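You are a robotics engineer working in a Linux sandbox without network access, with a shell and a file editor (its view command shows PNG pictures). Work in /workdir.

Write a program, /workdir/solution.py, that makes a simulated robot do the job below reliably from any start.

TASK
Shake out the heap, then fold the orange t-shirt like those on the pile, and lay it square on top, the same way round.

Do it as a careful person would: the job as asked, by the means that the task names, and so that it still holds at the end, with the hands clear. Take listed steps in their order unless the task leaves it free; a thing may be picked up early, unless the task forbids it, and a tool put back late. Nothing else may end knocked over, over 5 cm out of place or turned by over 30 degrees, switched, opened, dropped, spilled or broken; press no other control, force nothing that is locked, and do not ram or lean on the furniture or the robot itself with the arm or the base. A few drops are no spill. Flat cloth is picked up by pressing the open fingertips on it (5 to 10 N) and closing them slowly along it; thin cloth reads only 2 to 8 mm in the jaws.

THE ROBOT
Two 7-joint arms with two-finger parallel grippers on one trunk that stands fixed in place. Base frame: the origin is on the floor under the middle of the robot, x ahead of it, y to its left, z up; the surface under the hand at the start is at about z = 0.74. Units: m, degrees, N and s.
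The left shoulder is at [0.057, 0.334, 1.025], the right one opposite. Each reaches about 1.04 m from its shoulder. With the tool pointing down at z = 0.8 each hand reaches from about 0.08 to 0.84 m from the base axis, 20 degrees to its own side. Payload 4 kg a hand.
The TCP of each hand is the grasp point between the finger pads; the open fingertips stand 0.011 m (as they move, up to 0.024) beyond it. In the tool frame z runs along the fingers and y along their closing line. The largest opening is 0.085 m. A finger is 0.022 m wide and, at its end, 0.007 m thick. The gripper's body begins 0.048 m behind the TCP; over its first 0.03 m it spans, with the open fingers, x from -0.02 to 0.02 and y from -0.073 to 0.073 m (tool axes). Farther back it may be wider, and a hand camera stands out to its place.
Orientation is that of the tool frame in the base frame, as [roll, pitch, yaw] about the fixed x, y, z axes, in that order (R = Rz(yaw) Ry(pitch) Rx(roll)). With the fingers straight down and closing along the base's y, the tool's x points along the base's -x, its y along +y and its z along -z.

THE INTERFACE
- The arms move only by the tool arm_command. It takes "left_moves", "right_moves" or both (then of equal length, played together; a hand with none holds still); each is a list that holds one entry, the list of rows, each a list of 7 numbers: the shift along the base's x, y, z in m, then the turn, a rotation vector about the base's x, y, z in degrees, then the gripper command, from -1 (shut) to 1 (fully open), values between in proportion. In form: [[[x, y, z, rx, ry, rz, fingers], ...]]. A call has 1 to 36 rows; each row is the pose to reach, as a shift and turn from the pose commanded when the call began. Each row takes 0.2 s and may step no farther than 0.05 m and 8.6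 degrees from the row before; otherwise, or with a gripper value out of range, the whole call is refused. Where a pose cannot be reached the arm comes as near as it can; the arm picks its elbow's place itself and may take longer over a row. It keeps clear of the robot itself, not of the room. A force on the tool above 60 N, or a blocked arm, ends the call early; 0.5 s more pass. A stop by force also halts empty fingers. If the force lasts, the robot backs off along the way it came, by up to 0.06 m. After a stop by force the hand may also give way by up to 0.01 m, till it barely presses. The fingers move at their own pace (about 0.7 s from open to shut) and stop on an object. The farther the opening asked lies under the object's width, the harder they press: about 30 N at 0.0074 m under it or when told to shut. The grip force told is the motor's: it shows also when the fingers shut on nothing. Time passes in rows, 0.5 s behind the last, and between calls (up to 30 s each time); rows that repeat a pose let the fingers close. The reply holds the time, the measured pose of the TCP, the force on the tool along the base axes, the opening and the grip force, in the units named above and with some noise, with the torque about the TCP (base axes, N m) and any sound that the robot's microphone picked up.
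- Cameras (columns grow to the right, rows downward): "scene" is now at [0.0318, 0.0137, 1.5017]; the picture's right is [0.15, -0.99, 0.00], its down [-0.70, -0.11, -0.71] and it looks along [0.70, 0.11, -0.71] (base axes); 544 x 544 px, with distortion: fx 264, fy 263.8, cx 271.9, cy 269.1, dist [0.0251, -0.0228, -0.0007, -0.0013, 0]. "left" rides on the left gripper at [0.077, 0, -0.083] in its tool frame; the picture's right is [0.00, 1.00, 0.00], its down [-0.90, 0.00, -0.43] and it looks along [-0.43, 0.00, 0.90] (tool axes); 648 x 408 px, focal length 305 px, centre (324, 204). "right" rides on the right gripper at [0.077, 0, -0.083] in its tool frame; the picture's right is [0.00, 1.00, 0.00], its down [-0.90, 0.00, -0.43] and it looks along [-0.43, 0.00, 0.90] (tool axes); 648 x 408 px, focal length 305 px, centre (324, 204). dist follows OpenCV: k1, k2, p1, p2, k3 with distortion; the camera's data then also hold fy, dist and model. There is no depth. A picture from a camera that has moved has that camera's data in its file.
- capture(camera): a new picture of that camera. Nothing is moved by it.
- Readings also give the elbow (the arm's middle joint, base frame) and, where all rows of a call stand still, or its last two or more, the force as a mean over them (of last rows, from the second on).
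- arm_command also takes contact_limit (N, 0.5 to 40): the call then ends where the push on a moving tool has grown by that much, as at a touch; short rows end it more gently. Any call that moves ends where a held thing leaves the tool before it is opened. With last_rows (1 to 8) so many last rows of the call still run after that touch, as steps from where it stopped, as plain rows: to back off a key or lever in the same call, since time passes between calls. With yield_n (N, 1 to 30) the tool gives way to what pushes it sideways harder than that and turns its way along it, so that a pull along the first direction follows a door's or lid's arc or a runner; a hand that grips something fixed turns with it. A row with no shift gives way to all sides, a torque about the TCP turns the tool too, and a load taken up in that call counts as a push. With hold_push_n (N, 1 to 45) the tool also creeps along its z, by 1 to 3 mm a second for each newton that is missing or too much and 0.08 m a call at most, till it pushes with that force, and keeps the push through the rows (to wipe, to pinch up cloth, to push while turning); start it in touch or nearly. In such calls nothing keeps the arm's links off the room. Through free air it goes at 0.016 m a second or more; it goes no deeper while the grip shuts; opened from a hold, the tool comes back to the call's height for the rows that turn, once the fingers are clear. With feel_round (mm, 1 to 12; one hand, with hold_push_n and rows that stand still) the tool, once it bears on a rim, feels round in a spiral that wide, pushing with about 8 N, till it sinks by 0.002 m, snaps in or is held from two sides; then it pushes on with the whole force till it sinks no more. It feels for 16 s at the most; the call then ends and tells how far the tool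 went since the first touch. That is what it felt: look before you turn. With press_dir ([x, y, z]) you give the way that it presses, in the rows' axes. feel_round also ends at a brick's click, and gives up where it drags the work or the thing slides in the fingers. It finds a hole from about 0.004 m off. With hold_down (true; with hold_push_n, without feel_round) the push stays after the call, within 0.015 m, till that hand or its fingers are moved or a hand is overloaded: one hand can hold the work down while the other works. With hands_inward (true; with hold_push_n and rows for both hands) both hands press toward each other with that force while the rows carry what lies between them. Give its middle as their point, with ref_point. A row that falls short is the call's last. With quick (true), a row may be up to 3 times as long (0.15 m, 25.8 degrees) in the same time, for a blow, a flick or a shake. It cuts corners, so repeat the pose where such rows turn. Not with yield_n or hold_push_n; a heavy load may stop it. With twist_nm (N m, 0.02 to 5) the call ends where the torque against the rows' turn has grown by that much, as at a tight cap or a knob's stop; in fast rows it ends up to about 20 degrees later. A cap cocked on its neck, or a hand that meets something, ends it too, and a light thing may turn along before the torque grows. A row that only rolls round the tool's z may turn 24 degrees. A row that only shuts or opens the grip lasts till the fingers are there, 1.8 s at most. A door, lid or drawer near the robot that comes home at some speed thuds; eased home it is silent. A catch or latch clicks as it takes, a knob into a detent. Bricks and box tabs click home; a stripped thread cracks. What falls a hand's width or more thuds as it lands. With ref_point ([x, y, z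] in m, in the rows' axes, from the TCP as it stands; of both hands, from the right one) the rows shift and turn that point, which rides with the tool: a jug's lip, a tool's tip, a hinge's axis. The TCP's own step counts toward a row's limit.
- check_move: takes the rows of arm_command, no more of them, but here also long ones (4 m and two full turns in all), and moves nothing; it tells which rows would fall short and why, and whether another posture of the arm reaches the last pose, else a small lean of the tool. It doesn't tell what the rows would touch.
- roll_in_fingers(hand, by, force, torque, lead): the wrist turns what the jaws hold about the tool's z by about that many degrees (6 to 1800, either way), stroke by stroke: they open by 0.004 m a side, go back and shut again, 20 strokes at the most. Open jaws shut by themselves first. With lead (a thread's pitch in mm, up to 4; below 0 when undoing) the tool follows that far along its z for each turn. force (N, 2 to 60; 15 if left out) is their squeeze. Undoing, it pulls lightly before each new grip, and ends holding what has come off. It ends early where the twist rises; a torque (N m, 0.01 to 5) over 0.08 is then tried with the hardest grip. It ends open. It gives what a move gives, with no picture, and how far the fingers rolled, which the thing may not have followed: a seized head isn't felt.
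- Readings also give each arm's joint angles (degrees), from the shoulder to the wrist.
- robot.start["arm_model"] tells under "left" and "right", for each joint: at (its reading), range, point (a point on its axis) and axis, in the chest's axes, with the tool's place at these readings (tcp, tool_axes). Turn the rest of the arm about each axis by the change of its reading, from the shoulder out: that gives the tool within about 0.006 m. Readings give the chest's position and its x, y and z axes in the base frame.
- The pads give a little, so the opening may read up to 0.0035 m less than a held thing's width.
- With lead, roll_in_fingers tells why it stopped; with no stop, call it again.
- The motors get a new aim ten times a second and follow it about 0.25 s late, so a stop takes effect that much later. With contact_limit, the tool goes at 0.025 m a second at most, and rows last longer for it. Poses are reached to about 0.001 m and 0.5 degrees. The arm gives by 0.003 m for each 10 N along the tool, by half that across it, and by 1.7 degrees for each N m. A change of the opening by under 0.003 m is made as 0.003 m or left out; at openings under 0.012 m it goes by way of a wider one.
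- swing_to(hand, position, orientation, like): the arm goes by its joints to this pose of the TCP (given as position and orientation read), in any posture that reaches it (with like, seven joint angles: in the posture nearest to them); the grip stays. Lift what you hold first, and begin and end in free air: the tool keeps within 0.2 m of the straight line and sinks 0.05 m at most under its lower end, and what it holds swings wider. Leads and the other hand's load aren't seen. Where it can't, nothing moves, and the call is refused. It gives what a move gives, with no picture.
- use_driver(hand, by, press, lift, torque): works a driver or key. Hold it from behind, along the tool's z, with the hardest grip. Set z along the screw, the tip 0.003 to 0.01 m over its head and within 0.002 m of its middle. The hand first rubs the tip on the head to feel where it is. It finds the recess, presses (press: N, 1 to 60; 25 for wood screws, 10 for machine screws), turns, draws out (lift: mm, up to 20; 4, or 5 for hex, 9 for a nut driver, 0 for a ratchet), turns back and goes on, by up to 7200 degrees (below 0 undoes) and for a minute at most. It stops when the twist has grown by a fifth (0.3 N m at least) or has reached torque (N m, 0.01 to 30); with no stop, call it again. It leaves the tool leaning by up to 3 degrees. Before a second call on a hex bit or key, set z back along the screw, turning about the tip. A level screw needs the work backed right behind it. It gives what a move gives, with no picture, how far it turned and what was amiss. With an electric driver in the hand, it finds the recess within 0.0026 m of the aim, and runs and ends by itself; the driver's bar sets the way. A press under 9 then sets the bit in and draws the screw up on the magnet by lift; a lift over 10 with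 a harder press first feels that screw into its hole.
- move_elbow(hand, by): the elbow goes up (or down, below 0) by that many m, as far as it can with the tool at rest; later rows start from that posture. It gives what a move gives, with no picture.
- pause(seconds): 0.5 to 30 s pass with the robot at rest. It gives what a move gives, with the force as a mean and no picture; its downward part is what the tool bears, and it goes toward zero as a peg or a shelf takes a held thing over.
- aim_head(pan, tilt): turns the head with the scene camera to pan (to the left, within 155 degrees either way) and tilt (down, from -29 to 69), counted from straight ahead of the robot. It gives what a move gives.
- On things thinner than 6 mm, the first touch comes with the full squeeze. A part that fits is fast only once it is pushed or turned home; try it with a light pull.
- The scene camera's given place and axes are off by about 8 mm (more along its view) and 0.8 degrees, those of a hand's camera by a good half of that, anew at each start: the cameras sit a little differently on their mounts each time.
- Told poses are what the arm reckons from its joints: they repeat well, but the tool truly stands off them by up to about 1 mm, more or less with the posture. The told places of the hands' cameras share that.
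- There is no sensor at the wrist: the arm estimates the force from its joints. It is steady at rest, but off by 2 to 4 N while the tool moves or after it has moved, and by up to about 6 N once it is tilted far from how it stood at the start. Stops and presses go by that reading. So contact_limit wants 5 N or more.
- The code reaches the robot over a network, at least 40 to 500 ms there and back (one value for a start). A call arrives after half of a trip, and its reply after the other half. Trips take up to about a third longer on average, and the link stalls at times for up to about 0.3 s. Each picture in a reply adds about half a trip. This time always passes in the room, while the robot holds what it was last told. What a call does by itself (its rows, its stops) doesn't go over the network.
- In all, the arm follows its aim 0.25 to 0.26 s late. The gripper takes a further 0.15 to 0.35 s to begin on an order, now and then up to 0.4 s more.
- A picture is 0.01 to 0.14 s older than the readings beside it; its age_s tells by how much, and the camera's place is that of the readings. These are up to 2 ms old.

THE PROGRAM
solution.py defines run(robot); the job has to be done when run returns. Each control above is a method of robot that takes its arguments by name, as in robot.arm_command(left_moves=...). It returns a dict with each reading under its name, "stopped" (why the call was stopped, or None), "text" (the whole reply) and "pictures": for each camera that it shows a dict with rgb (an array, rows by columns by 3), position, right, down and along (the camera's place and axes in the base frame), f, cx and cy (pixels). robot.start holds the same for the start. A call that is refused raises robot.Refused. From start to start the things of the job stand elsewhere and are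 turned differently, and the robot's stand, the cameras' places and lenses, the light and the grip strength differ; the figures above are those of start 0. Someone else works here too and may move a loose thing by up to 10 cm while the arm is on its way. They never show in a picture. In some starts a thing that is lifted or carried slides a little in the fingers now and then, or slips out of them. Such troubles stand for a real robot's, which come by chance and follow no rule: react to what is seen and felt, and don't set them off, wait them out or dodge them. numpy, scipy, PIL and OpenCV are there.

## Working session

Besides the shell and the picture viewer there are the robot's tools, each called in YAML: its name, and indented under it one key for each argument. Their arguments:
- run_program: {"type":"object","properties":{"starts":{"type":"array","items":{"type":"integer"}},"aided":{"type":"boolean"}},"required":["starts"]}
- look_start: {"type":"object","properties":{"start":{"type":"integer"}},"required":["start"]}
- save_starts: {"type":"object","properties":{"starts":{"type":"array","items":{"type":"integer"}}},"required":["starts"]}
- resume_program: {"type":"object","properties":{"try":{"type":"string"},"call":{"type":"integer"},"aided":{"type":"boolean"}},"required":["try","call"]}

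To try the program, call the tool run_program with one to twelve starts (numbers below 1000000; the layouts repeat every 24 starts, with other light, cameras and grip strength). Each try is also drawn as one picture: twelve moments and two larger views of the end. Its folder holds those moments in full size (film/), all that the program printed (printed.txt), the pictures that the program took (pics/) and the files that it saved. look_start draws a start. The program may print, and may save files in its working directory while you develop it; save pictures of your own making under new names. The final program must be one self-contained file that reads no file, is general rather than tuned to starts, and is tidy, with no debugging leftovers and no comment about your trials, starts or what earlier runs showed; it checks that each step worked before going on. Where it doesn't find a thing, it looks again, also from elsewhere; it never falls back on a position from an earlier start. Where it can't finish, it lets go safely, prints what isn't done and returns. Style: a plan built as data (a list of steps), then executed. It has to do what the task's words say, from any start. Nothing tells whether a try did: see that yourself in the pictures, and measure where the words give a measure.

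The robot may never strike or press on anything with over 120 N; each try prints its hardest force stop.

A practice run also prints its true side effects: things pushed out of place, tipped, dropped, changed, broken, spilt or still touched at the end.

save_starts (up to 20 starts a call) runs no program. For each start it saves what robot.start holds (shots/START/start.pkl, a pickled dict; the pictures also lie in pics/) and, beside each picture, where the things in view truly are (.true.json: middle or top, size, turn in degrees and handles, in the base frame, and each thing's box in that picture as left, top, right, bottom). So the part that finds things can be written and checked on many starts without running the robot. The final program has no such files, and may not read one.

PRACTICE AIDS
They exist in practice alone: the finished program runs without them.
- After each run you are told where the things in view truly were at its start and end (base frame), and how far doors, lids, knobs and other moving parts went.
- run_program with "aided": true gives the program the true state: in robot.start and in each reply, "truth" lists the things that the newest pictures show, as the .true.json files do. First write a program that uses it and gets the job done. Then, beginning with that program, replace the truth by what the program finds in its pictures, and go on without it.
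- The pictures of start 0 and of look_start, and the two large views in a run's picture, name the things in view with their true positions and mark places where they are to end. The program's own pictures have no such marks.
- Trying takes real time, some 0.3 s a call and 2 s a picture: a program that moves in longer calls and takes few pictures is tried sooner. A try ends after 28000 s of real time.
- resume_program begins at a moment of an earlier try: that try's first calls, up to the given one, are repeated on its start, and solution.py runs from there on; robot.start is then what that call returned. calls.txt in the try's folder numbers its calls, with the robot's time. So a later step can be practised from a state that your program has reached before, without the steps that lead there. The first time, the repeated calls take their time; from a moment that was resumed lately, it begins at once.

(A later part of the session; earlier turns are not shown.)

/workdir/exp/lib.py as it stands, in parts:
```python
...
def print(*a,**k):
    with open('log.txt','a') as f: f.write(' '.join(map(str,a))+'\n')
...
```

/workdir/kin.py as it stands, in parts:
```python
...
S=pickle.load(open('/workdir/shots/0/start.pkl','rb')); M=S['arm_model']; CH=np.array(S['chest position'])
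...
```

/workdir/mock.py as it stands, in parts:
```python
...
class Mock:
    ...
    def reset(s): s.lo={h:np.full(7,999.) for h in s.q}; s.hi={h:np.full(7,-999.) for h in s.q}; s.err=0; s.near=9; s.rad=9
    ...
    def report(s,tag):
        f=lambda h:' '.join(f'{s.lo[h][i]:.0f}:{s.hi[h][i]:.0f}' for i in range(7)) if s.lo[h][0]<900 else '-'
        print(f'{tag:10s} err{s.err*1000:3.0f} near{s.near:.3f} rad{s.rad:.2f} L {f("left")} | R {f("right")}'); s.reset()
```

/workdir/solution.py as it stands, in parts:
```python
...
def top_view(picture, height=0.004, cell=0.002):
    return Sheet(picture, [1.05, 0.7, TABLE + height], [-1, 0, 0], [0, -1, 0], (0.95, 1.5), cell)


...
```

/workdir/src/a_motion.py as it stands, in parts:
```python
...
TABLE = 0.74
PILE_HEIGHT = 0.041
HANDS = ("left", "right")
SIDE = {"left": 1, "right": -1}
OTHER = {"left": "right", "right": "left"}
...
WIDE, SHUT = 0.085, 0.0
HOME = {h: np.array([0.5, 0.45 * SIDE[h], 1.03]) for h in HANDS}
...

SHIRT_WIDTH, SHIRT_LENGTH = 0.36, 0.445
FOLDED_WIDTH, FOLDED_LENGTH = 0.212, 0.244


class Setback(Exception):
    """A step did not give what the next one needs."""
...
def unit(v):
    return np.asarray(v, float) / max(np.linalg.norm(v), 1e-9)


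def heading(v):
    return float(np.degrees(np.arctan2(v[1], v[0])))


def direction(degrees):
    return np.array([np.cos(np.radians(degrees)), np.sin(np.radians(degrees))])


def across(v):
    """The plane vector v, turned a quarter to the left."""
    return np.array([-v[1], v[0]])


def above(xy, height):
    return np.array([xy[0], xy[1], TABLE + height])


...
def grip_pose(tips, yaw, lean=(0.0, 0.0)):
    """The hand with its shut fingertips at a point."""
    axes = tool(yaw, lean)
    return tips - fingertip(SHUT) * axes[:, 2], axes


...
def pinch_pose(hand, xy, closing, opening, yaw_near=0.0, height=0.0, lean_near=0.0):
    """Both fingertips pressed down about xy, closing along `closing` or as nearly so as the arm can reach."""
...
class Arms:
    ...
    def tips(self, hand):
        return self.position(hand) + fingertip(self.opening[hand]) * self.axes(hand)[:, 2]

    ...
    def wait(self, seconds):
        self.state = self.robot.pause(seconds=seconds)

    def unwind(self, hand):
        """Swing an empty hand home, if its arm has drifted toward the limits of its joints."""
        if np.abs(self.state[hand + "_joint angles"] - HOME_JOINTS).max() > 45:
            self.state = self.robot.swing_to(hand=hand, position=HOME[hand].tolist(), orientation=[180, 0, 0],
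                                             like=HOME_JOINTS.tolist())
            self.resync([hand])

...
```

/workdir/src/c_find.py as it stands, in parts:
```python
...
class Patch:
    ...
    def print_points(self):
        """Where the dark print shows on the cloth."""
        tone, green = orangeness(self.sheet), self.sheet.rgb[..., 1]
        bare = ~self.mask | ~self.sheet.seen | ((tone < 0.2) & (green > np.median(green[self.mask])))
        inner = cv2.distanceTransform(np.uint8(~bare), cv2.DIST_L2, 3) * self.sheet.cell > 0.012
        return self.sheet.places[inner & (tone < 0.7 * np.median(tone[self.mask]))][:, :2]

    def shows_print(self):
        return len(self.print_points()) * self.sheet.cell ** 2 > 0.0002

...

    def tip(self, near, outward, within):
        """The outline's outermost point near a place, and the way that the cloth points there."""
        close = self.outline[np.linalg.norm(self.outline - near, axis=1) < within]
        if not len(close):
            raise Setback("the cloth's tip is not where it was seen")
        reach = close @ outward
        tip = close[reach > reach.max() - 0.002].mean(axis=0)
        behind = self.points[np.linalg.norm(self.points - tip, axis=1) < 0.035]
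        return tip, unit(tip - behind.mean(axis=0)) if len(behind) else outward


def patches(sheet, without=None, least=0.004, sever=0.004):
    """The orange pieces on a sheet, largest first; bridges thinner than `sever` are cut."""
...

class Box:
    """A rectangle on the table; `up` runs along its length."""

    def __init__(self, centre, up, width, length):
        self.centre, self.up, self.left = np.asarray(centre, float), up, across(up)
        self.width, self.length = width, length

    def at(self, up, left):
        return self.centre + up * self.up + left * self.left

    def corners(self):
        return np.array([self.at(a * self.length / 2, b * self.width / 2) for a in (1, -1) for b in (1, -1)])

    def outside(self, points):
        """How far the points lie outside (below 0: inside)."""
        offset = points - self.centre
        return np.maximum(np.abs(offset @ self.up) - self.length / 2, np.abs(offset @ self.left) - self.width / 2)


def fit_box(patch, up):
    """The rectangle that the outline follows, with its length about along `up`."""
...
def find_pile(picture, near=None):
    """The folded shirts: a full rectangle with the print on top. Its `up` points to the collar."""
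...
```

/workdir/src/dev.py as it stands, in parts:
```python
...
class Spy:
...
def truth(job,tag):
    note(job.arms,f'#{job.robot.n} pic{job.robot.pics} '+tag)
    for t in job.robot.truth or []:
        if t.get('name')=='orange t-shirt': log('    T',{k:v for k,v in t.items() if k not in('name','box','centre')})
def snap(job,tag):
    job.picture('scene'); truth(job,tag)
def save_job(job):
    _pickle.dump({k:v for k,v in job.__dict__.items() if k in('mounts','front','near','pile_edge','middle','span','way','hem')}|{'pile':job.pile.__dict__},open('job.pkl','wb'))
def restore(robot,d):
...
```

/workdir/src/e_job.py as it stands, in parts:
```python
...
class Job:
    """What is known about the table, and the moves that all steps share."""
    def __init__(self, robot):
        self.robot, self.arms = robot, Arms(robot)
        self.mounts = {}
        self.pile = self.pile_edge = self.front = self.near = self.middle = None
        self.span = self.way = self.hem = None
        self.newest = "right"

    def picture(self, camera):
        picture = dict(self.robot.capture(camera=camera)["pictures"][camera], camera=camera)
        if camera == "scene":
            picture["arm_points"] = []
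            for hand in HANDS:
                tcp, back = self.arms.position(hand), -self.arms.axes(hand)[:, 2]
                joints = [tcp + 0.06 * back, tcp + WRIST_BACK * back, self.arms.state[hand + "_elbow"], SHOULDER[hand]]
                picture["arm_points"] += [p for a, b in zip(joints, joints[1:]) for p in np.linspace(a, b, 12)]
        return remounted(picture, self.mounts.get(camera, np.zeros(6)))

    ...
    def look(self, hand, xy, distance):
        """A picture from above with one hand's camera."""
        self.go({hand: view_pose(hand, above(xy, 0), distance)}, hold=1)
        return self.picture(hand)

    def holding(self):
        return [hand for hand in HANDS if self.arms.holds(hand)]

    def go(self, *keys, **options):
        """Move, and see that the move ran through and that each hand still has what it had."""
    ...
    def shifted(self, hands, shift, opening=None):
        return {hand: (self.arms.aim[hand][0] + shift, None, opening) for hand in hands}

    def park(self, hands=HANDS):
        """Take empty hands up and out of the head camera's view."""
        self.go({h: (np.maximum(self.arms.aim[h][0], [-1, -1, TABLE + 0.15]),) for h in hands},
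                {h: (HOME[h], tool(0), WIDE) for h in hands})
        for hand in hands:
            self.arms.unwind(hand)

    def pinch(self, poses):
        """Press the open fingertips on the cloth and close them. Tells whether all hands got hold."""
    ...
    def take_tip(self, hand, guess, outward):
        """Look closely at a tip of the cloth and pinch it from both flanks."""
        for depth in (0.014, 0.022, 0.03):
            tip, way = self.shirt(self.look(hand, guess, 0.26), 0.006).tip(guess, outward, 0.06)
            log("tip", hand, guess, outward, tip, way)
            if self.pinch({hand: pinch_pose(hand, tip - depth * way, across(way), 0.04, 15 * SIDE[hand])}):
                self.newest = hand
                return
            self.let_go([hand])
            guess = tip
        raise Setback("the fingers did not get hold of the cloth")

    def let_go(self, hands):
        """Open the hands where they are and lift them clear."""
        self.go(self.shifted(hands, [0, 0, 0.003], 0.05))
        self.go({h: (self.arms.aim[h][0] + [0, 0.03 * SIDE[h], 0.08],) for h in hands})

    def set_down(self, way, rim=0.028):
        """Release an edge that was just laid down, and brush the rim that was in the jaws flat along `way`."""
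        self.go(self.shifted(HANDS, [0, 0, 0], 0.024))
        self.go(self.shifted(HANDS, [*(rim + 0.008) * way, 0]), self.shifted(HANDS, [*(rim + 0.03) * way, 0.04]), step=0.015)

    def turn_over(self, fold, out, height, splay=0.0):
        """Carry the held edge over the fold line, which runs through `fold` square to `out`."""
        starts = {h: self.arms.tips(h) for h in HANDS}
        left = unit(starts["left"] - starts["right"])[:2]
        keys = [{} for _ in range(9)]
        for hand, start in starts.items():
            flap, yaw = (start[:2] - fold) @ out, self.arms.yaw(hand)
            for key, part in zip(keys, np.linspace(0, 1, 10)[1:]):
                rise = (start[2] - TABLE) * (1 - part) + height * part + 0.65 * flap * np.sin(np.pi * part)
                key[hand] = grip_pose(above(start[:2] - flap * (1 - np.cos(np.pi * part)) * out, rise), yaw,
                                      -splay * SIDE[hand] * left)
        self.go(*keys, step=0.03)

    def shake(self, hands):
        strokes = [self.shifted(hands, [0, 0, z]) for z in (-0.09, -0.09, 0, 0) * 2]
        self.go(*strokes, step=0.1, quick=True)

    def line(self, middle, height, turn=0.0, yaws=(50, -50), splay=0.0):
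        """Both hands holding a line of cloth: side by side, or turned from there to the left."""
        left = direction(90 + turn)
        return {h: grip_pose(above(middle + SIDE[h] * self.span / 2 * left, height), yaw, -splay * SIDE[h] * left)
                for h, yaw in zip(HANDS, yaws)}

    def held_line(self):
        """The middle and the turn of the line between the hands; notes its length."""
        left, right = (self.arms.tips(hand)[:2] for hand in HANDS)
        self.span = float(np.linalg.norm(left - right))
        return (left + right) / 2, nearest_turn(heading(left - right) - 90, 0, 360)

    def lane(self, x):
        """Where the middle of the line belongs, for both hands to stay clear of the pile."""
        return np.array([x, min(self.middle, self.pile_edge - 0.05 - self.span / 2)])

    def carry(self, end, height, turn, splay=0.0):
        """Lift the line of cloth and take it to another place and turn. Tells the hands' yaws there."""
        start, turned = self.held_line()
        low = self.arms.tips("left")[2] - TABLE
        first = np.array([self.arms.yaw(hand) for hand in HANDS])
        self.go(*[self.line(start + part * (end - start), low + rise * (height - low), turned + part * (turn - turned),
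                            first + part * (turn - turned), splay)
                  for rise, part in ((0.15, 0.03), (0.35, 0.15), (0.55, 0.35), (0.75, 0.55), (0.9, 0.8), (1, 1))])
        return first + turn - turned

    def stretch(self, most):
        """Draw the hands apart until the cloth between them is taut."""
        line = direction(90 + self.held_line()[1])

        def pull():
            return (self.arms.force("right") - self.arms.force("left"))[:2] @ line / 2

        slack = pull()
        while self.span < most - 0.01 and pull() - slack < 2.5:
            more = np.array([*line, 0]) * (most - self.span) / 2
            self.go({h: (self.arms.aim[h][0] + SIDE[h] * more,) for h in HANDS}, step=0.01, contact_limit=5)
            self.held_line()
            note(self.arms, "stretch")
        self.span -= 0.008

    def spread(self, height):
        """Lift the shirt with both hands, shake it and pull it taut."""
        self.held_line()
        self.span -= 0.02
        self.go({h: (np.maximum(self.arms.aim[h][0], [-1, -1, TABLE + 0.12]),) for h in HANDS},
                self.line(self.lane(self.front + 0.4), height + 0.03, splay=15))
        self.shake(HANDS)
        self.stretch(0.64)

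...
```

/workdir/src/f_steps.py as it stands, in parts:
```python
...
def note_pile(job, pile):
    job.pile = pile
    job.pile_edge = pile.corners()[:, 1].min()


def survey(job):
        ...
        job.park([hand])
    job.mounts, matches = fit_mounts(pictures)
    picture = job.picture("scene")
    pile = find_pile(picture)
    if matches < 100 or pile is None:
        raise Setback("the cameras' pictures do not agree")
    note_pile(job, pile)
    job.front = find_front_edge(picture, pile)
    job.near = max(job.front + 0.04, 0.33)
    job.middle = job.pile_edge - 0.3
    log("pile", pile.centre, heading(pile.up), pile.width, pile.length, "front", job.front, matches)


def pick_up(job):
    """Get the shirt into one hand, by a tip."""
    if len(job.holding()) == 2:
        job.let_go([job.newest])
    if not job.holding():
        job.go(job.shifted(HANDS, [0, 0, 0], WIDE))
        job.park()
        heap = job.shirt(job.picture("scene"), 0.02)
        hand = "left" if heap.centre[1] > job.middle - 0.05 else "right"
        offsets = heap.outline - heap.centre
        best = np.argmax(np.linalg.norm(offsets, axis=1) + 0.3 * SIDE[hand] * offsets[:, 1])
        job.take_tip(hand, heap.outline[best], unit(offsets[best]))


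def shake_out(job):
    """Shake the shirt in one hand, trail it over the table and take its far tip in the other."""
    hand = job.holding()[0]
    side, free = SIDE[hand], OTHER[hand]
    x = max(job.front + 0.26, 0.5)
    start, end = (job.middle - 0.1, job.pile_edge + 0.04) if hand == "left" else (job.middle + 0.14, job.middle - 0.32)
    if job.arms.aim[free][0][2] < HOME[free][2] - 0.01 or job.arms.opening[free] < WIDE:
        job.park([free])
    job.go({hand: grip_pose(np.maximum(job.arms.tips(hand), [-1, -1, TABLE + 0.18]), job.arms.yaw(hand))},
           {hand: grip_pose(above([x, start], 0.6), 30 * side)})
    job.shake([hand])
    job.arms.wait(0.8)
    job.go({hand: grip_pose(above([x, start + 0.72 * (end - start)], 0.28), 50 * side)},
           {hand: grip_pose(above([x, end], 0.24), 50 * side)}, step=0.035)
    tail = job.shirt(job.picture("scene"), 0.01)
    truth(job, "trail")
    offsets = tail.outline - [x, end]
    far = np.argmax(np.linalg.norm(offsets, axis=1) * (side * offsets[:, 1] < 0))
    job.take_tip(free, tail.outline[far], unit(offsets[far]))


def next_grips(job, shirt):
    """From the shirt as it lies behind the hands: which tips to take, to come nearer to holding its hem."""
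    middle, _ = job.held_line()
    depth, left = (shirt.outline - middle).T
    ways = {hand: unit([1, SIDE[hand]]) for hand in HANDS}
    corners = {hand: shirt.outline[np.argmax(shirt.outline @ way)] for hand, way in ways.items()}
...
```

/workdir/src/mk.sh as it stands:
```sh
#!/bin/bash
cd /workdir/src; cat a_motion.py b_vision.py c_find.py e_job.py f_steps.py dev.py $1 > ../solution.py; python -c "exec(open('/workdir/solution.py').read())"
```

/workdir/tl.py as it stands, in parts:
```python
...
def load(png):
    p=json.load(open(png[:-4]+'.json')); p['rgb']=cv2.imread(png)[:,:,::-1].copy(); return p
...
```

View /workdir/view/a.png

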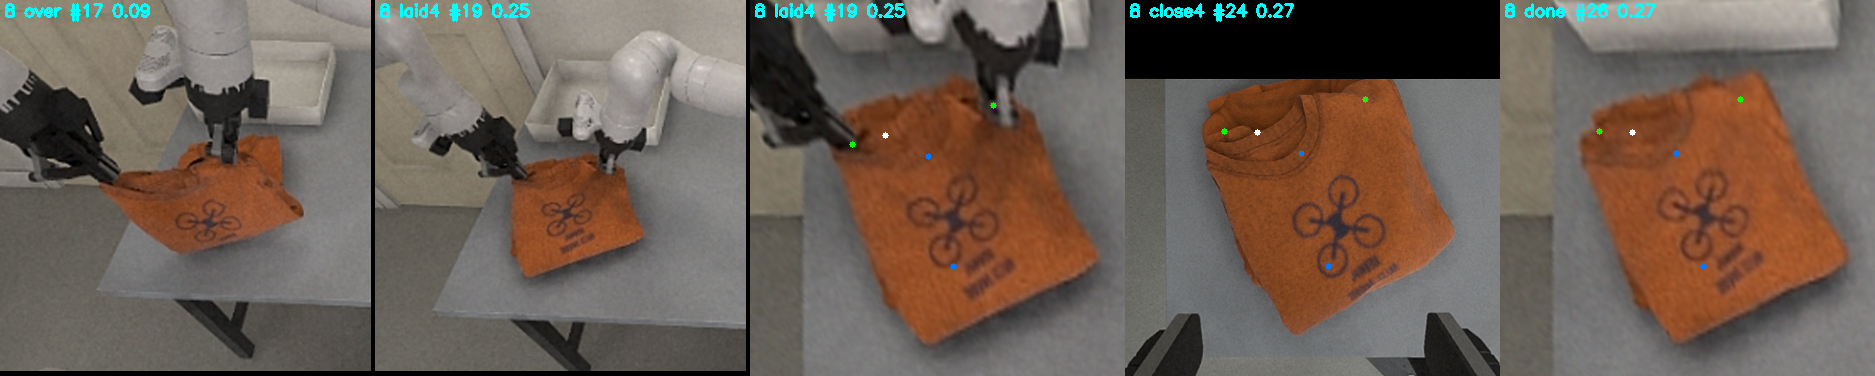

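```bash
cd /workdir/src; mkdir -p old; cp *.py old/; python - <<'P'
import re
s=open('c_find.py').read()
s=s.replace('''    def tip(self, near, outward, within):''','''    def outermost(self, way):
        return self.outline[np.argmax(self.outline @ way)]

    def walk(self, start, distance, sense):
        """The outline's point at a distance from one of its points, going anticlockwise (1) or clockwise (-1)."""
        first = np.argmin(np.linalg.norm(self.outline - start, axis=1))
        path = np.roll(self.outline, -first, axis=0)[::sense]
        return path[np.argmax(np.linalg.norm(path - start, axis=1) >= distance)]

    def tip(self, near, outward, within):''')
s=s.replace('''class Box:''','''class FarSide:
    """The landmarks of a spread shirt's far side, if it lies with its hem toward one hand."""

    def __init__(self, shirt, hem_hand="left"):
        self.shirt, sense = shirt, SIDE[hem_hand]
        self.corner = shirt.outermost([1, 1.2 * sense])
        beyond = shirt.outline[sense * (self.corner - shirt.outline)[:, 1] > 0.12]
        self.sleeve = beyond[np.argmax(beyond @ [1, 0.25 * sense])] if len(beyond) else self.corner
        self.up = unit(shirt.walk(self.corner, 0.2, -sense) - self.corner)
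        self.out = unit(self.corner - shirt.walk(self.corner, 0.16, sense))
        self.hem_fold = shirt.walk(self.corner, FLAP, sense)
        self.shoulder = shirt.walk(self.sleeve, SLEEVE_TOP, -sense)
        self.top_fold = shirt.walk(self.sleeve, SLEEVE_TOP + FLAP, -sense)
        self.reach = (self.sleeve - self.corner) @ np.array([self.up, sense * across(self.up)]).T
        self.found = 0.27 < self.reach[0] < 0.42 and 0.04 < self.reach[1] < 0.2 and abs(self.up @ self.out) < 0.5


class Box:''')
open('c_find.py','w').write(s)

s=open('a_motion.py').read()
s=s.replace('''SHIRT_WIDTH, SHIRT_LENGTH = 0.36, 0.445
FOLDED_WIDTH, FOLDED_LENGTH = 0.212, 0.244
''','''SHIRT_WIDTH, SHIRT_LENGTH, SLEEVE_TOP = 0.36, 0.445, 0.121
FOLDED_WIDTH, FOLDED_LENGTH = 0.212, 0.244
FLAP = (SHIRT_WIDTH - FOLDED_WIDTH) / 2
TOWARD_ROBOT = np.array([-1.0, 0.0])
''')
open('a_motion.py','w').write(s)

s=open('e_job.py').read()
a=s.index('    def turn_over'); b=s.index('    def shake')
s=s[:a]+'''    def turn_over(self, ends, flaps, out, height, splay=0.0):
        """Carry the held edge in an arc over a fold line, which lies `flaps` from the `ends` toward `out`."""
        left = unit(ends["left"] - ends["right"])
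        keys = [{} for _ in range(8)]
        for hand in HANDS:
            start, flap, yaw = self.arms.tips(hand)[:2], flaps[hand], self.arms.yaw(hand)
            fold = ends[hand] + flap * out
            first = np.arccos(np.clip((start - fold) @ out / flap, -1, 1))
            aside = (start - fold) @ across(out) * across(out)
            for key, part in zip(keys, np.linspace(0, 1, 9)[1:]):
                angle = first + part * (np.pi - first)
                place = fold + flap * np.cos(angle) * out + (1 - part) * aside
                key[hand] = grip_pose(above(place, part * height + 0.72 * flap * np.sin(angle)), yaw, -splay * SIDE[hand] * left)
        self.go(*keys, step=0.03)

'''+s[b:]
s=s.replace("yaws=(50, -50), splay","yaws=(25, -25), splay")
a=s.index('    def lane'); b=s.index('    def carry')
s=s[:a]+'''    def lane(self, x):
        return np.array([x, self.middle])

'''+s[b:]
a=s.index('    def spread'); b=s.index('    def lay')
s=s[:a]+'''    def spread(self):
        """Lift the shirt with both hands, shake it and pull it taut."""
        self.held_line()
        self.span = min(self.span - 0.02, 0.44)
        self.go({h: (np.maximum(self.arms.aim[h][0], [-1, -1, TABLE + 0.12]),) for h in HANDS},
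                self.line(self.lane(self.near + 0.26), 0.6, splay=25))
        self.shake(HANDS)
        self.stretch(0.48)

'''+s[b:]
a=s.index('    def lay')
s=s[:a]+'''    def lay(self, drop, height, **line):
        """Lower the hanging shirt while drawing it over the table, until the hands are at its near edge."""
        self.go(self.line(self.lane(self.near + drop), drop + 0.06, **line), hold=2)
        self.go(*[self.line(self.lane(self.near + part * drop + 0.025), part * drop + 0.02, **line) for part in (0.8, 0.45, 0.08)],
                self.line(self.lane(self.near), height, **line), step=0.035)
'''
s=s.replace('''        self.span = self.way = self.hem = None
        self.newest = "right"
''','''        self.span = self.hem_hand = self.hold = self.up = self.overlap = None
''').replace('''                self.newest = hand
''','')
open('e_job.py','w').write(s)

s=open('f_steps.py').read()
s=s.replace("job.near = max(job.front + 0.04, 0.33)","job.near = max(job.front + 0.04, 0.32)").replace("job.pile_edge - 0.3\n","job.pile_edge - 0.34\n")
s=s[:s.index('def pick_up')]+'''def pick_up(job):
    """Get the shirt into one hand, by a tip."""
    if len(job.holding()) == 1 and job.hold:
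        return
    job.let_go(HANDS)
    job.park()
    heap = job.shirt(job.picture("scene"), 0.02)
    offsets = heap.outline - heap.centre
    best = np.argmax(np.linalg.norm(offsets, axis=1) + 0.3 * offsets[:, 1])
    hand = "left" if heap.outline[best][1] > job.middle - 0.1 else "right"
    job.take_tip(hand, heap.outline[best], unit(offsets[best]))
    job.hem_hand = hand if job.hold == "side" else OTHER[hand]


def shake_out(job):
    """Shake the shirt in one hand, trail it over the table and take its far tip in the other."""
    hand = job.holding()[0]
    side, free = SIDE[hand], OTHER[hand]
    x = max(job.front + 0.26, 0.5)
    start, end = (job.middle - 0.06, job.middle + 0.38) if hand == "left" else (job.middle + 0.18, job.middle - 0.28)
    if job.arms.aim[free][0][2] < HOME[free][2] - 0.01 or job.arms.opening[free] < WIDE:
        job.park([free])
    job.go({hand: grip_pose(np.maximum(job.arms.tips(hand), [-1, -1, TABLE + 0.18]), job.arms.yaw(hand))},
           {hand: grip_pose(above([x, start], 0.6), 30 * side)})
    job.shake([hand])
    job.arms.wait(0.8)
    job.go({hand: grip_pose(above([x, start + 0.72 * (end - start)], 0.28), 50 * side)},
           {hand: grip_pose(above([x, end], 0.24), 50 * side)}, step=0.035)
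    tail = job.shirt(job.picture("scene"), 0.01)
    truth(job, "trail")
    offsets = tail.outline - [x, end]
    far = np.argmax(np.linalg.norm(offsets, axis=1) * (side * offsets[:, 1] < 0))
    job.take_tip(free, tail.outline[far], unit(offsets[far]))
    job.hold, job.hem_hand = ("diagonal", hand) if job.hem_hand == hand or job.hold == "hem" else ("slant", free)


def open_out(job):
    """Go from corner to corner, until the shirt lies spread on its back with its hem to the left."""
    flips = 0
    for _ in range(9):
        job.spread()
        log("span", job.hold, job.span)
        job.span -= 0.01
        job.lay(0.5, 0.02, splay=25)
        kept, free = job.hem_hand, OTHER[job.hem_hand]
        job.let_go([free])
        job.park([free])
        shirt = job.shirt(job.picture("scene"), 0.006)
        truth(job, "laid")
        side = FarSide(shirt)
        log("side", shirt.area, side.found, side.reach, side.up @ side.out, shirt.shows_print(), FarSide(shirt, "right").found)
        if side.found or job.hold == "side" and kept == "left":
            if side.found and flips and shirt.shows_print():
                job.let_go([kept])
                job.park([kept])
                return
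            flips += 1
            job.let_go([kept])
            job.hold, job.hem_hand = None, "left"
            job.take_tip("left", side.corner, unit([1, 1]))
            job.hold = "side"
            if side.found:
                if not job.pinch({"right": pinch_pose("right", side.shoulder - 0.014 * side.up, across(side.up), 0.04, -45)}):
                    raise Setback("the fingers did not get hold of the cloth")
            else:
                job.take_tip("right", shirt.outermost([1, -0.5]), unit([1, -0.5]))
        else:
            way = unit([1, SIDE[kept] * (1.0 if job.hold == "side" else 0.55)])
            corner = shirt.outermost(way)
            if corner[0] - job.near < 0.15:
                job.hold = None
                raise Setback("the shirt is still tangled")
            job.take_tip(free, corner, way)
            job.hold, job.hem_hand = ("side", kept) if job.hold in ("hem", "diagonal") else ("hem", "left")
    raise Setback("the shirt did not come to lie flat")


def fold_first_side(job):
    """Lift the shirt along one fold line and lay it on its front, with that side folded over the back."""
    shirt = job.shirt(job.picture("scene"))
    truth(job, "flat")
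    side = FarSide(shirt)
    if not side.found or not shirt.shows_print():
        raise Setback("the shirt does not lie flat")
    chest = np.median(shirt.print_points(), axis=0)
    up = unit(chest + FOLDED_WIDTH / 2 * side.out - side.hem_fold)
    ends = {"left": side.hem_fold, "right": shirt.edge(side.hem_fold, up)}
    log("flat", ends, side.top_fold, chest, np.linalg.norm(ends["left"] - ends["right"]))
    if not job.pinch({h: pinch_pose(h, ends[h] + SIDE[h] * 0.016 * up, across(up), 0.035, -90 * SIDE[h]) for h in HANDS}):
        raise Setback("the fingers did not get hold of the cloth")
    job.carry(job.lane(job.near + 0.26), 0.45, 0, (-90, 90))
    job.shake(HANDS)
    job.stretch(0.42)
    snap(job, "hang1")
    job.lay(0.37, 0.006, yaws=(-90, 90))
    job.set_down(TOWARD_ROBOT)
    job.park()


def fold_second_side(job):
    """Take the far side by its hem corner and its sleeve, and turn it over the back."""
    shirt = job.shirt(job.picture("scene"), 0.006)
    truth(job, "fold1")
    edge = np.array([shirt.edge(job.lane(job.near + 0.1) + [0, y], TOWARD_ROBOT) for y in np.linspace(-0.15, 0.15, 15)])
    slope, offset = np.polyfit(edge[:, 1], edge[:, 0], 1)
    origin, out = np.array([offset, 0]), unit([1, -slope])
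    side, left = FarSide(shirt), across(out)
    edges = {"left": shirt.edge(side.corner - 0.018 * left, out), "right": shirt.edge(side.sleeve + 0.02 * left, out)}
    log("second", origin, heading(out), side.found, side.reach, edges, [(e - origin) @ out for e in edges.values()])
    if not job.pinch({h: pinch_pose(h, edges[h] - 0.008 * out, out, 0.04, -90 * SIDE[h]) for h in HANDS}):
        raise Setback("the fingers did not get hold of the cloth")
    flaps = {h: (job.arms.tips(h)[:2] - origin) @ out - FOLDED_WIDTH - 0.008 for h in HANDS}
    job.turn_over({h: job.arms.tips(h)[:2] - 2 * flaps[h] * out for h in HANDS}, flaps, out, 0.012)
    snap(job, "laid2")
    job.set_down(-out)
    job.park()


def fold_in_half(job):
    """Draw the folded strip toward the pile by its hem, and turn the hem over onto the shoulders."""
    shirt = job.shirt(job.picture("scene"), 0.008)
    truth(job, "fold2")
    strip = fit_box(shirt, direction(-90))
    up = job.up = strip.up
    hem = {h: shirt.edge(strip.at(0, -0.078 * SIDE[h]), -up) for h in HANDS}
    lengths = {h: (shirt.edge(hem[h], up) - hem[h]) @ up for h in HANDS}
    log("strip", strip.centre, heading(up), strip.width, strip.length, hem, lengths, np.abs(strip.outside(shirt.outline)).mean())
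    if not job.pinch({h: pinch_pose(h, hem[h] + 0.006 * up, up, 0.036, 0, 0.001, 12 * SIDE[h]) for h in HANDS}):
        raise Setback("the fingers did not get hold of the cloth")
    pull = job.pile_edge + 0.05 - max(job.arms.tips(h)[1] for h in HANDS)
    job.go(*[job.shifted(HANDS, [*(-part * pull * up), height]) for part, height in ((0.3, 0.09), (1, 0.16))], step=0.025)
    shirt = job.shirt(job.picture("scene"), 0.008)
    truth(job, "pulled")
    shoulders = {h: shirt.edge(hem[h], up) for h in HANDS}
    fold = np.mean([s @ up for s in shoulders.values()]) - FOLDED_LENGTH + 0.012
    flaps = {h: lengths[h] - 0.024 - (shoulders[h] @ up - fold) for h in HANDS}
    ends = {h: hem[h] + (fold + flaps[h] - hem[h] @ up) * up for h in HANDS}
    log("half", shoulders, fold, flaps, ends)
    job.turn_over(ends, flaps, -up, 0.018, 12)
    job.hem = min(end @ up for end in ends.values()) + 0.024
    job.set_down(up, 0.024)
    job.park()


def stack(job):
    """Lift the folded shirt by its open end and lay it on the pile, front up."""
    note_pile(job, find_pile(job.picture("scene"), job.pile.centre) or job.pile)
    truth(job, "fold3")
    shirt = job.shirt(job.picture("scene"), 0.012)
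    shirt = job.shirt(job.look("right", shirt.centre, 0.4), 0.012)
    truth(job, "close3")
    packet, pile = fit_box(shirt, job.up), job.pile
    up = packet.up
    shoulders = {h: shirt.edge(packet.at(0, -0.078 * SIDE[h]), up) for h in HANDS}
    inner = min(job.hem - packet.centre @ job.up, *[(s - packet.centre) @ up for s in shoulders.values()]) - 0.026
    outer = {h: (shoulders[h] - packet.centre) @ up + 0.007 for h in HANDS}
    hang = packet.length / 2 + inner
    log("packet", packet.centre, heading(up), packet.width, packet.length, inner, outer, "pile", pile.centre, heading(pile.up), pile.width, pile.length)
    if not job.pinch({h: pinch_pose(h, packet.at((inner + outer[h]) / 2, -0.078 * SIDE[h]), up, min(outer[h] - inner, WIDE),
                                    0, 0.002, 12 * SIDE[h]) for h in HANDS}):
        raise Setback("the fingers did not get hold of the cloth")
    turn = heading(pile.up)
    yaws = (turn - 90,) * 2
    job.carry(np.array([job.near + 0.15, job.pile_edge - 0.15]), PILE_HEIGHT + hang + 0.06, turn, yaws, 12)

    def at(along, height):
        return job.line(pile.at(0.003 - FOLDED_LENGTH / 2 + along, 0), PILE_HEIGHT + height, turn, yaws, 12)

    job.go(at(0, hang + 0.04), hold=3)
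    snap(job, "over")
    job.go(at(0.01, hang + 0.01), at(0.55 * hang, 0.65 * hang), at(0.95 * hang, 0.05), at(hang + 0.015, 0.018), step=0.025)
    snap(job, "laid4")
    job.set_down(pile.up, 0.05)
    job.park()
    job.look("left", pile.centre, 0.4); truth(job, "close4"); job.park(["left"])
    snap(job, "done")
'''
open('f_steps.py','w').write(s)

s=open('e_job.py').read()
a=s.index('    def carry'); b=s.index('    def stretch')
s=s[:a]+'''    def carry(self, end, height, turn, yaws, splay=0.0):
        """Lift the line of cloth and take it to another place and turn."""
        start, turned = self.held_line()
        low = self.arms.tips("left")[2] - TABLE
        first = np.array([self.arms.yaw(hand) for hand in HANDS])
        self.go(*[self.line(start + part * (end - start), low + rise * (height - low), turned + part * (turn - turned),
                            first + part * (yaws - first), splay)
                  for rise, part in ((0.15, 0.03), (0.35, 0.15), (0.55, 0.35), (0.75, 0.55), (0.9, 0.8), (1, 1))])

'''+s[b:]
open('e_job.py','w').write(s)
s=open('dev.py').read()
s=s.replace("'span','way','hem')","'span','hem','hem_hand','hold','up')")
open('dev.py','w').write(s)
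P
cat > t2.py <<'P'
def run(robot):
    job=Job(Spy(robot))
    steps=[survey,pick_up,shake_out,open_out,fold_first_side,fold_second_side,fold_in_half,stack]; i=0; fails=0
    while i<len(steps) and fails<3 and job.arms.state['clock']<(220 if i<4 else 500):
        try:
            note(job.arms,f'== #{job.robot.n} '+steps[i].__name__); steps[i](job); i+=1; save_job(job)
        except Setback as e:
            note(job.arms,'SETBACK '+str(e)); fails+=1+9*(i>3); i=min(i,1)
        except Exception: log(_tb.format_exc()); return
    note(job.arms,f'end #{job.robot.n}')
P
./mk.sh t2.py; cd ..
cat > mrun.py <<'P'
import sys,pickle; sys.path.insert(0,'/workdir')
from mock import *
import os; os.chdir('/tmp')
exec(open('/workdir/solution.py').read())
V=len(sys.argv)>2
def log(*a):
    if V: print('     ',*a)
note=snap=truth=lambda *a:None
HALF=np.array([[0.18,0.0],[0.18,0.28],[0.235,0.258],[0.285,0.345],[0.18,0.405],[0.065,0.445]]); PAT=np.vstack([HALF,HALF[::-1]*[-1,1]])
def patch(poly,mark=None):
    p=dict(S['pictures']['scene'],camera='scene'); sh=top_view(p); sh.seen[:]=True; sh.rgb[:]=120
    px=lambda P:np.int32(np.round((sh.origin[:2]-P)/sh.cell))[:,::-1]
    cv2.fillPoly(sh.rgb,[px(poly)],(200,80,20))
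    if mark is not None: cv2.circle(sh.rgb,px(mark[None])[0].tolist(),12,(40,30,30),-1)
    return patches(sh)[0]
def sim(s):
    _,f,px,py,yaw=pickle.load(open('/workdir/layouts.pkl','rb'))[s]
    r=Mock(); job=Job(r); job.picture=lambda c:dict(S['pictures']['scene'],camera='scene')
    note_pile(job,Box([px,py],direction(yaw),0.205,0.235)); job.front=f; n=job.near=max(f+0.04,0.32); m=job.middle=job.pile_edge-0.34
    global find_pile; find_pile=lambda *a:None
    for h in HANDS: job.arms.unwind(h)
    job.arms.opening={h:SHUT for h in HANDS}; job.span=0.44; job.go(job.line(job.lane(f+0.3),0.2,splay=15)); r.reset()
    job.hold,job.hem_hand='slant','right'
    def stretch(most): job.span=min(most,next(spans))
    spans=iter([.48,.33,.39,.38,.4]); job.stretch=stretch
    sidel=lambda mark:patch(np.array([n+0.16,m+0.21])+PAT*[1,-1],np.array([n+.16,m-.09]) if mark else None)
    lays=iter([patch(np.array([[n,m+.24],[n,m-.24],[n+.25,m-.1]])),patch(np.array([n-.02,m])+PAT[:,::-1]*[1,.8]),sidel(0),sidel(1)])
    cur=[None]; ol=job.lay
    def lay(*a,**k): ol(*a,**k); cur[0]=next(lays,None); r.report(f'{s} lay')
    job.lay=lay; job.shirt=lambda *a:cur[0]
    open_out(job); fold_first_side(job)
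    cur[0]=patch(np.array([n-0.015,m+.216])+np.vstack([HALF+[0.106,0],[[0,0.43],[0,0]]])*[1,-1]); fold_second_side(job); r.report('second')
    strip=np.array([n-0.015,m+.216])+np.array([[0,0],[0.21,0],[0.21,0.43],[0.17,0.445],[0.04,0.445],[0,0.43]])*[1,-1]
    seq=iter([patch(strip),patch(strip+[0,0.27])]); job.shirt=lambda *a:next(seq); fold_in_half(job); r.report('half')
    pk=strip+[0,0.27]; pk[:2,1]-=0.2; job.shirt=lambda *a:patch(pk); stack(job); r.report('stack')
for s in eval(sys.argv[1]):
    try: sim(s)
    except Setback as e: print(s,'SETBACK',e)
P
python mrun.py '[16]' v;  python mrun.py '[21,4]'
```

```text
      span slant 0.48
16 lay     err  0 near0.351 rad0.30 L -8:22 31:51 -67:-30 34:122 14:28 2:77 -95:-38 | R -86:-44 28:57 -77:-54 32:109 8:30 54:96 -20:2
      side 0.06104 False [ 0.41761165 -0.00071427] -0.7960546596208175 False False
      tip left [ 0.57  -0.394] [ 0.87621591 -0.48191875] [ 0.569 -0.395] [ 0.96727391 -0.25373447]
      span hem 0.33
16 lay     err  0 near0.150 rad0.26 L -55:52 31:80 -77:-30 34:123 20:72 3:86 -121:-17 | R -92:-39 28:54 -81:-54 33:120 4:31 44:99 -22:-4
      side 0.14127599999999998 False [0.1996974  0.00097297] -0.03871633777129887 False False
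      tip right [ 0.704 -0.146] [0.87621591 0.48191875] [ 0.70630769 -0.15230769] [0.88172342 0.4717667 ]
      span side 0.39
16 lay     err  0 near0.184 rad0.30 L -7:25 34:55 -80:-34 35:116 30:55 8:74 -125:-45 | R -91:-1 31:73 -85:-50 33:120 14:52 44:97 -51:-4
      side 0.176832 True [0.34704265 0.10253487] 0.009999500037496886 False False
      tip left [ 0.658 -0.084] [0.70710678 0.70710678] [ 0.6585 -0.0855] [0.70710678 0.70710678]
      span side 0.38
16 lay     err  0 near0.181 rad0.30 L -7:35 36:76 -78:-33 34:117 29:58 8:82 -124:-44 | R -93:-29 29:63 -85:-35 34:116 14:36 50:98 -97:-5
      side 0.176832 True [0.34704265 0.10253487] 0.009999500037496886 True False
      flat {'left': array([ 0.582, -0.084]), 'right': array([ 0.58774653, -0.51499005])} [ 0.588 -0.514] [ 0.48  -0.384] 0.43102835473781115
16 lay     err  0 near0.205 rad0.29 L -56:25 38:82 -88:-34 35:116 34:74 9:100 -121:36 | R -93:-33 37:73 -89:-60 35:131 25:77 50:109 -18:85
      second [0.304 0.   ] 3.0658584139342707e-14 True [0.34706265 0.10453477] {'left': array([ 0.59 , -0.096]), 'right': array([ 0.685, -0.404])} [np.float64(0.286), np.float64(0.3809999999999998)]
second     err  0 near0.118 rad0.23 L -56:26 49:83 -98:-74 42:109 48:76 72:98 -36:27 | R -98:-30 32:74 -98:-61 60:137 29:79 51:83 -12:66
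      strip [ 0.40899979 -0.30056703] -90.0017031244394 0.20989862169006882 0.4451340522136813 {'left': array([ 0.3310064, -0.078    ]), 'right': array([ 0.4870064, -0.078    ])} {'left': np.float64(0.44049999980539084), 'right': np.float64(0.4409999998051699)} 0.0004590923289057357
      half {'left': array([ 0.33100134, -0.2485    ]), 'right': array([ 0.48700132, -0.249     ])} 0.016737842312329377 {'left': np.float64(0.18474768124521568), 'right': np.float64(0.18475231836534503)} {'left': array([ 0.33100273, -0.20149536]), 'right': array([ 0.48700273, -0.20150464])}
half       err  0 near0.045 rad0.26 L -56:50 35:67 -95:-56 58:119 47:74 60:98 -120:-29 | R -51:27 33:61 -61:-45 44:93 29:38 62:94 -58:-10
      packet [ 0.408999   -0.13056697] -90.00811638206723 0.20981001398825044 0.24513393062965405 0.06893071476075427 {'left': np.float64(0.12494408156421868), 'right': np.float64(0.1254219829751699)} pile [0.49827747 0.15325463] 2.8672581705162092 0.205 0.235
   near 29 23 [ 0.35 -0.15  0.86] [ 0.47 -0.22  0.87] [ 0.41 -0.18  0.97]
stack      err  0 near0.018 rad0.28 L -56:46 37:83 -120:-55 64:109 48:77 70:100 -108:44 | R -53:21 6:68 -76:-34 34:108 4:41 60:84 -148:-13
21 lay     err  0 near0.354 rad0.34 L -30:-6 32:53 -71:-44 34:127 11:27 12:83 -63:-21 | R -60:-29 31:53 -75:-52 33:121 9:28 33:90 -37:-7
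21 lay     err  0 near0.150 rad0.30 L -54:39 35:77 -79:-44 34:127 18:59 12:85 -88:-15 | R -70:-24 30:53 -82:-52 33:126 6:31 25:89 -45:-13
21 lay     err  0 near0.183 rad0.34 L -36:-11 35:57 -87:-49 34:125 24:50 14:83 -92:-29 | R -65:21 34:78 -86:-49 33:126 20:58 26:90 -51:-14
21 lay     err  0 near0.275 rad0.34 L -32:10 37:76 -85:-47 34:124 27:56 14:84 -92:-29 | R -70:-9 34:71 -88:-40 34:124 23:43 32:91 -110:-15
21 lay     err  0 near0.203 rad0.34 L -57:8 43:80 -88:-49 33:124 34:74 14:107 -91:51 | R -70:-15 42:78 -88:-61 34:127 30:77 33:111 -54:69
second     err  0 near0.116 rad0.29 L -57:-0 47:81 -95:-75 55:119 47:75 68:93 -26:37 | R -61:-4 40:82 -98:-70 35:135 39:78 63:90 -19:61
   near 29 22 [0.4  0.26 0.91] [0.55 0.25 0.91] [0.45 0.23 1.02]
half       err  0 near0.016 rad0.31 L -57:24 34:55 -89:-53 82:127 44:82 48:93 -114:-25 | R -55:35 40:78 -76:-54 34:86 38:48 70:96 -62:-18
   near 29 23 [0.42 0.08 0.89] [ 0.52 -0.02  0.89] [0.49 0.05 0.99]
stack      err  0 near0.013 rad0.30 L -63:23 40:83 -114:-51 33:108 45:76 54:102 -110:76 | R -56:40 29:77 -82:-41 34:93 21:45 34:90 -148:-22
4 lay      err  0 near0.354 rad0.32 L -22:4 28:48 -70:-34 34:134 8:24 -2:86 -78:-34 | R -78:-38 27:51 -78:-53 34:123 5:29 39:99 -29:-7
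4 lay      err  0 near0.147 rad0.27 L -56:48 30:77 -79:-31 34:134 17:65 -1:86 -109:-17 | R -89:-32 26:49 -85:-52 34:132 1:30 28:100 -32:-14
4 lay      err  0 near0.186 rad0.30 L -26:14 33:53 -89:-31 33:129 26:55 -1:86 -116:-42 | R -85:12 30:77 -86:-49 34:132 12:51 29:99 -56:-10
4 lay      err  0 near0.277 rad0.31 L -20:15 34:73 -85:-31 35:129 26:57 -1:85 -116:-42 | R -89:-20 28:61 -87:-35 34:129 13:38 35:100 -108:-14
4 lay      err  0 near0.203 rad0.27 L -56:15 36:80 -91:-32 35:129 35:75 0:111 -111:43 | R -89:-25 38:73 -92:-59 36:138 24:79 36:111 -34:75
second     err  0 near0.116 rad0.21 L -56:13 52:82 -102:-77 62:116 50:79 70:100 -34:22 | R -76:-21 35:75 -99:-66 61:139 33:79 52:84 -14:55
half       err  0 near0.042 rad0.26 L -56:37 36:61 -98:-57 82:130 49:81 56:99 -127:-30 | R -54:34 36:67 -68:-49 36:89 33:40 66:93 -62:-14
   near 29 23 [0.37 0.   0.88] [ 0.46 -0.1   0.88] [ 0.43 -0.03  0.99]
stack      err  0 near0.011 rad0.28 L -60:34 44:91 -136:-56 81:118 42:83 63:109 -118:41 | R -55:38 17:68 -75:-35 36:102 9:42 60:85 -163:-16
```

```bash
cd /workdir/src; sed -i 's/0\.078 \* SIDE/0.08 * SIDE/g; s/12 \* SIDE\[h\]/15 * SIDE[h]/g; s/0\.018, 12)/0.018, 15)/; s/yaws, 12)/yaws, 15)/g' f_steps.py; ./mk.sh t2.py; cd ..; python mrun.py '[4]' | tail -3
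```

```text
second     err  0 near0.116 rad0.21 L -56:13 52:82 -102:-77 62:116 50:79 70:100 -34:22 | R -76:-21 35:75 -99:-66 61:139 33:79 52:84 -14:55
half       err  0 near0.054 rad0.24 L -56:38 33:60 -98:-56 82:133 49:83 55:99 -131:-30 | R -54:33 36:69 -68:-50 35:88 32:38 70:96 -59:-14
stack      err  0 near0.022 rad0.27 L -62:36 43:93 -136:-56 82:119 42:82 64:109 -121:43 | R -54:35 17:68 -75:-36 33:102 7:40 56:85 -162:-16
```

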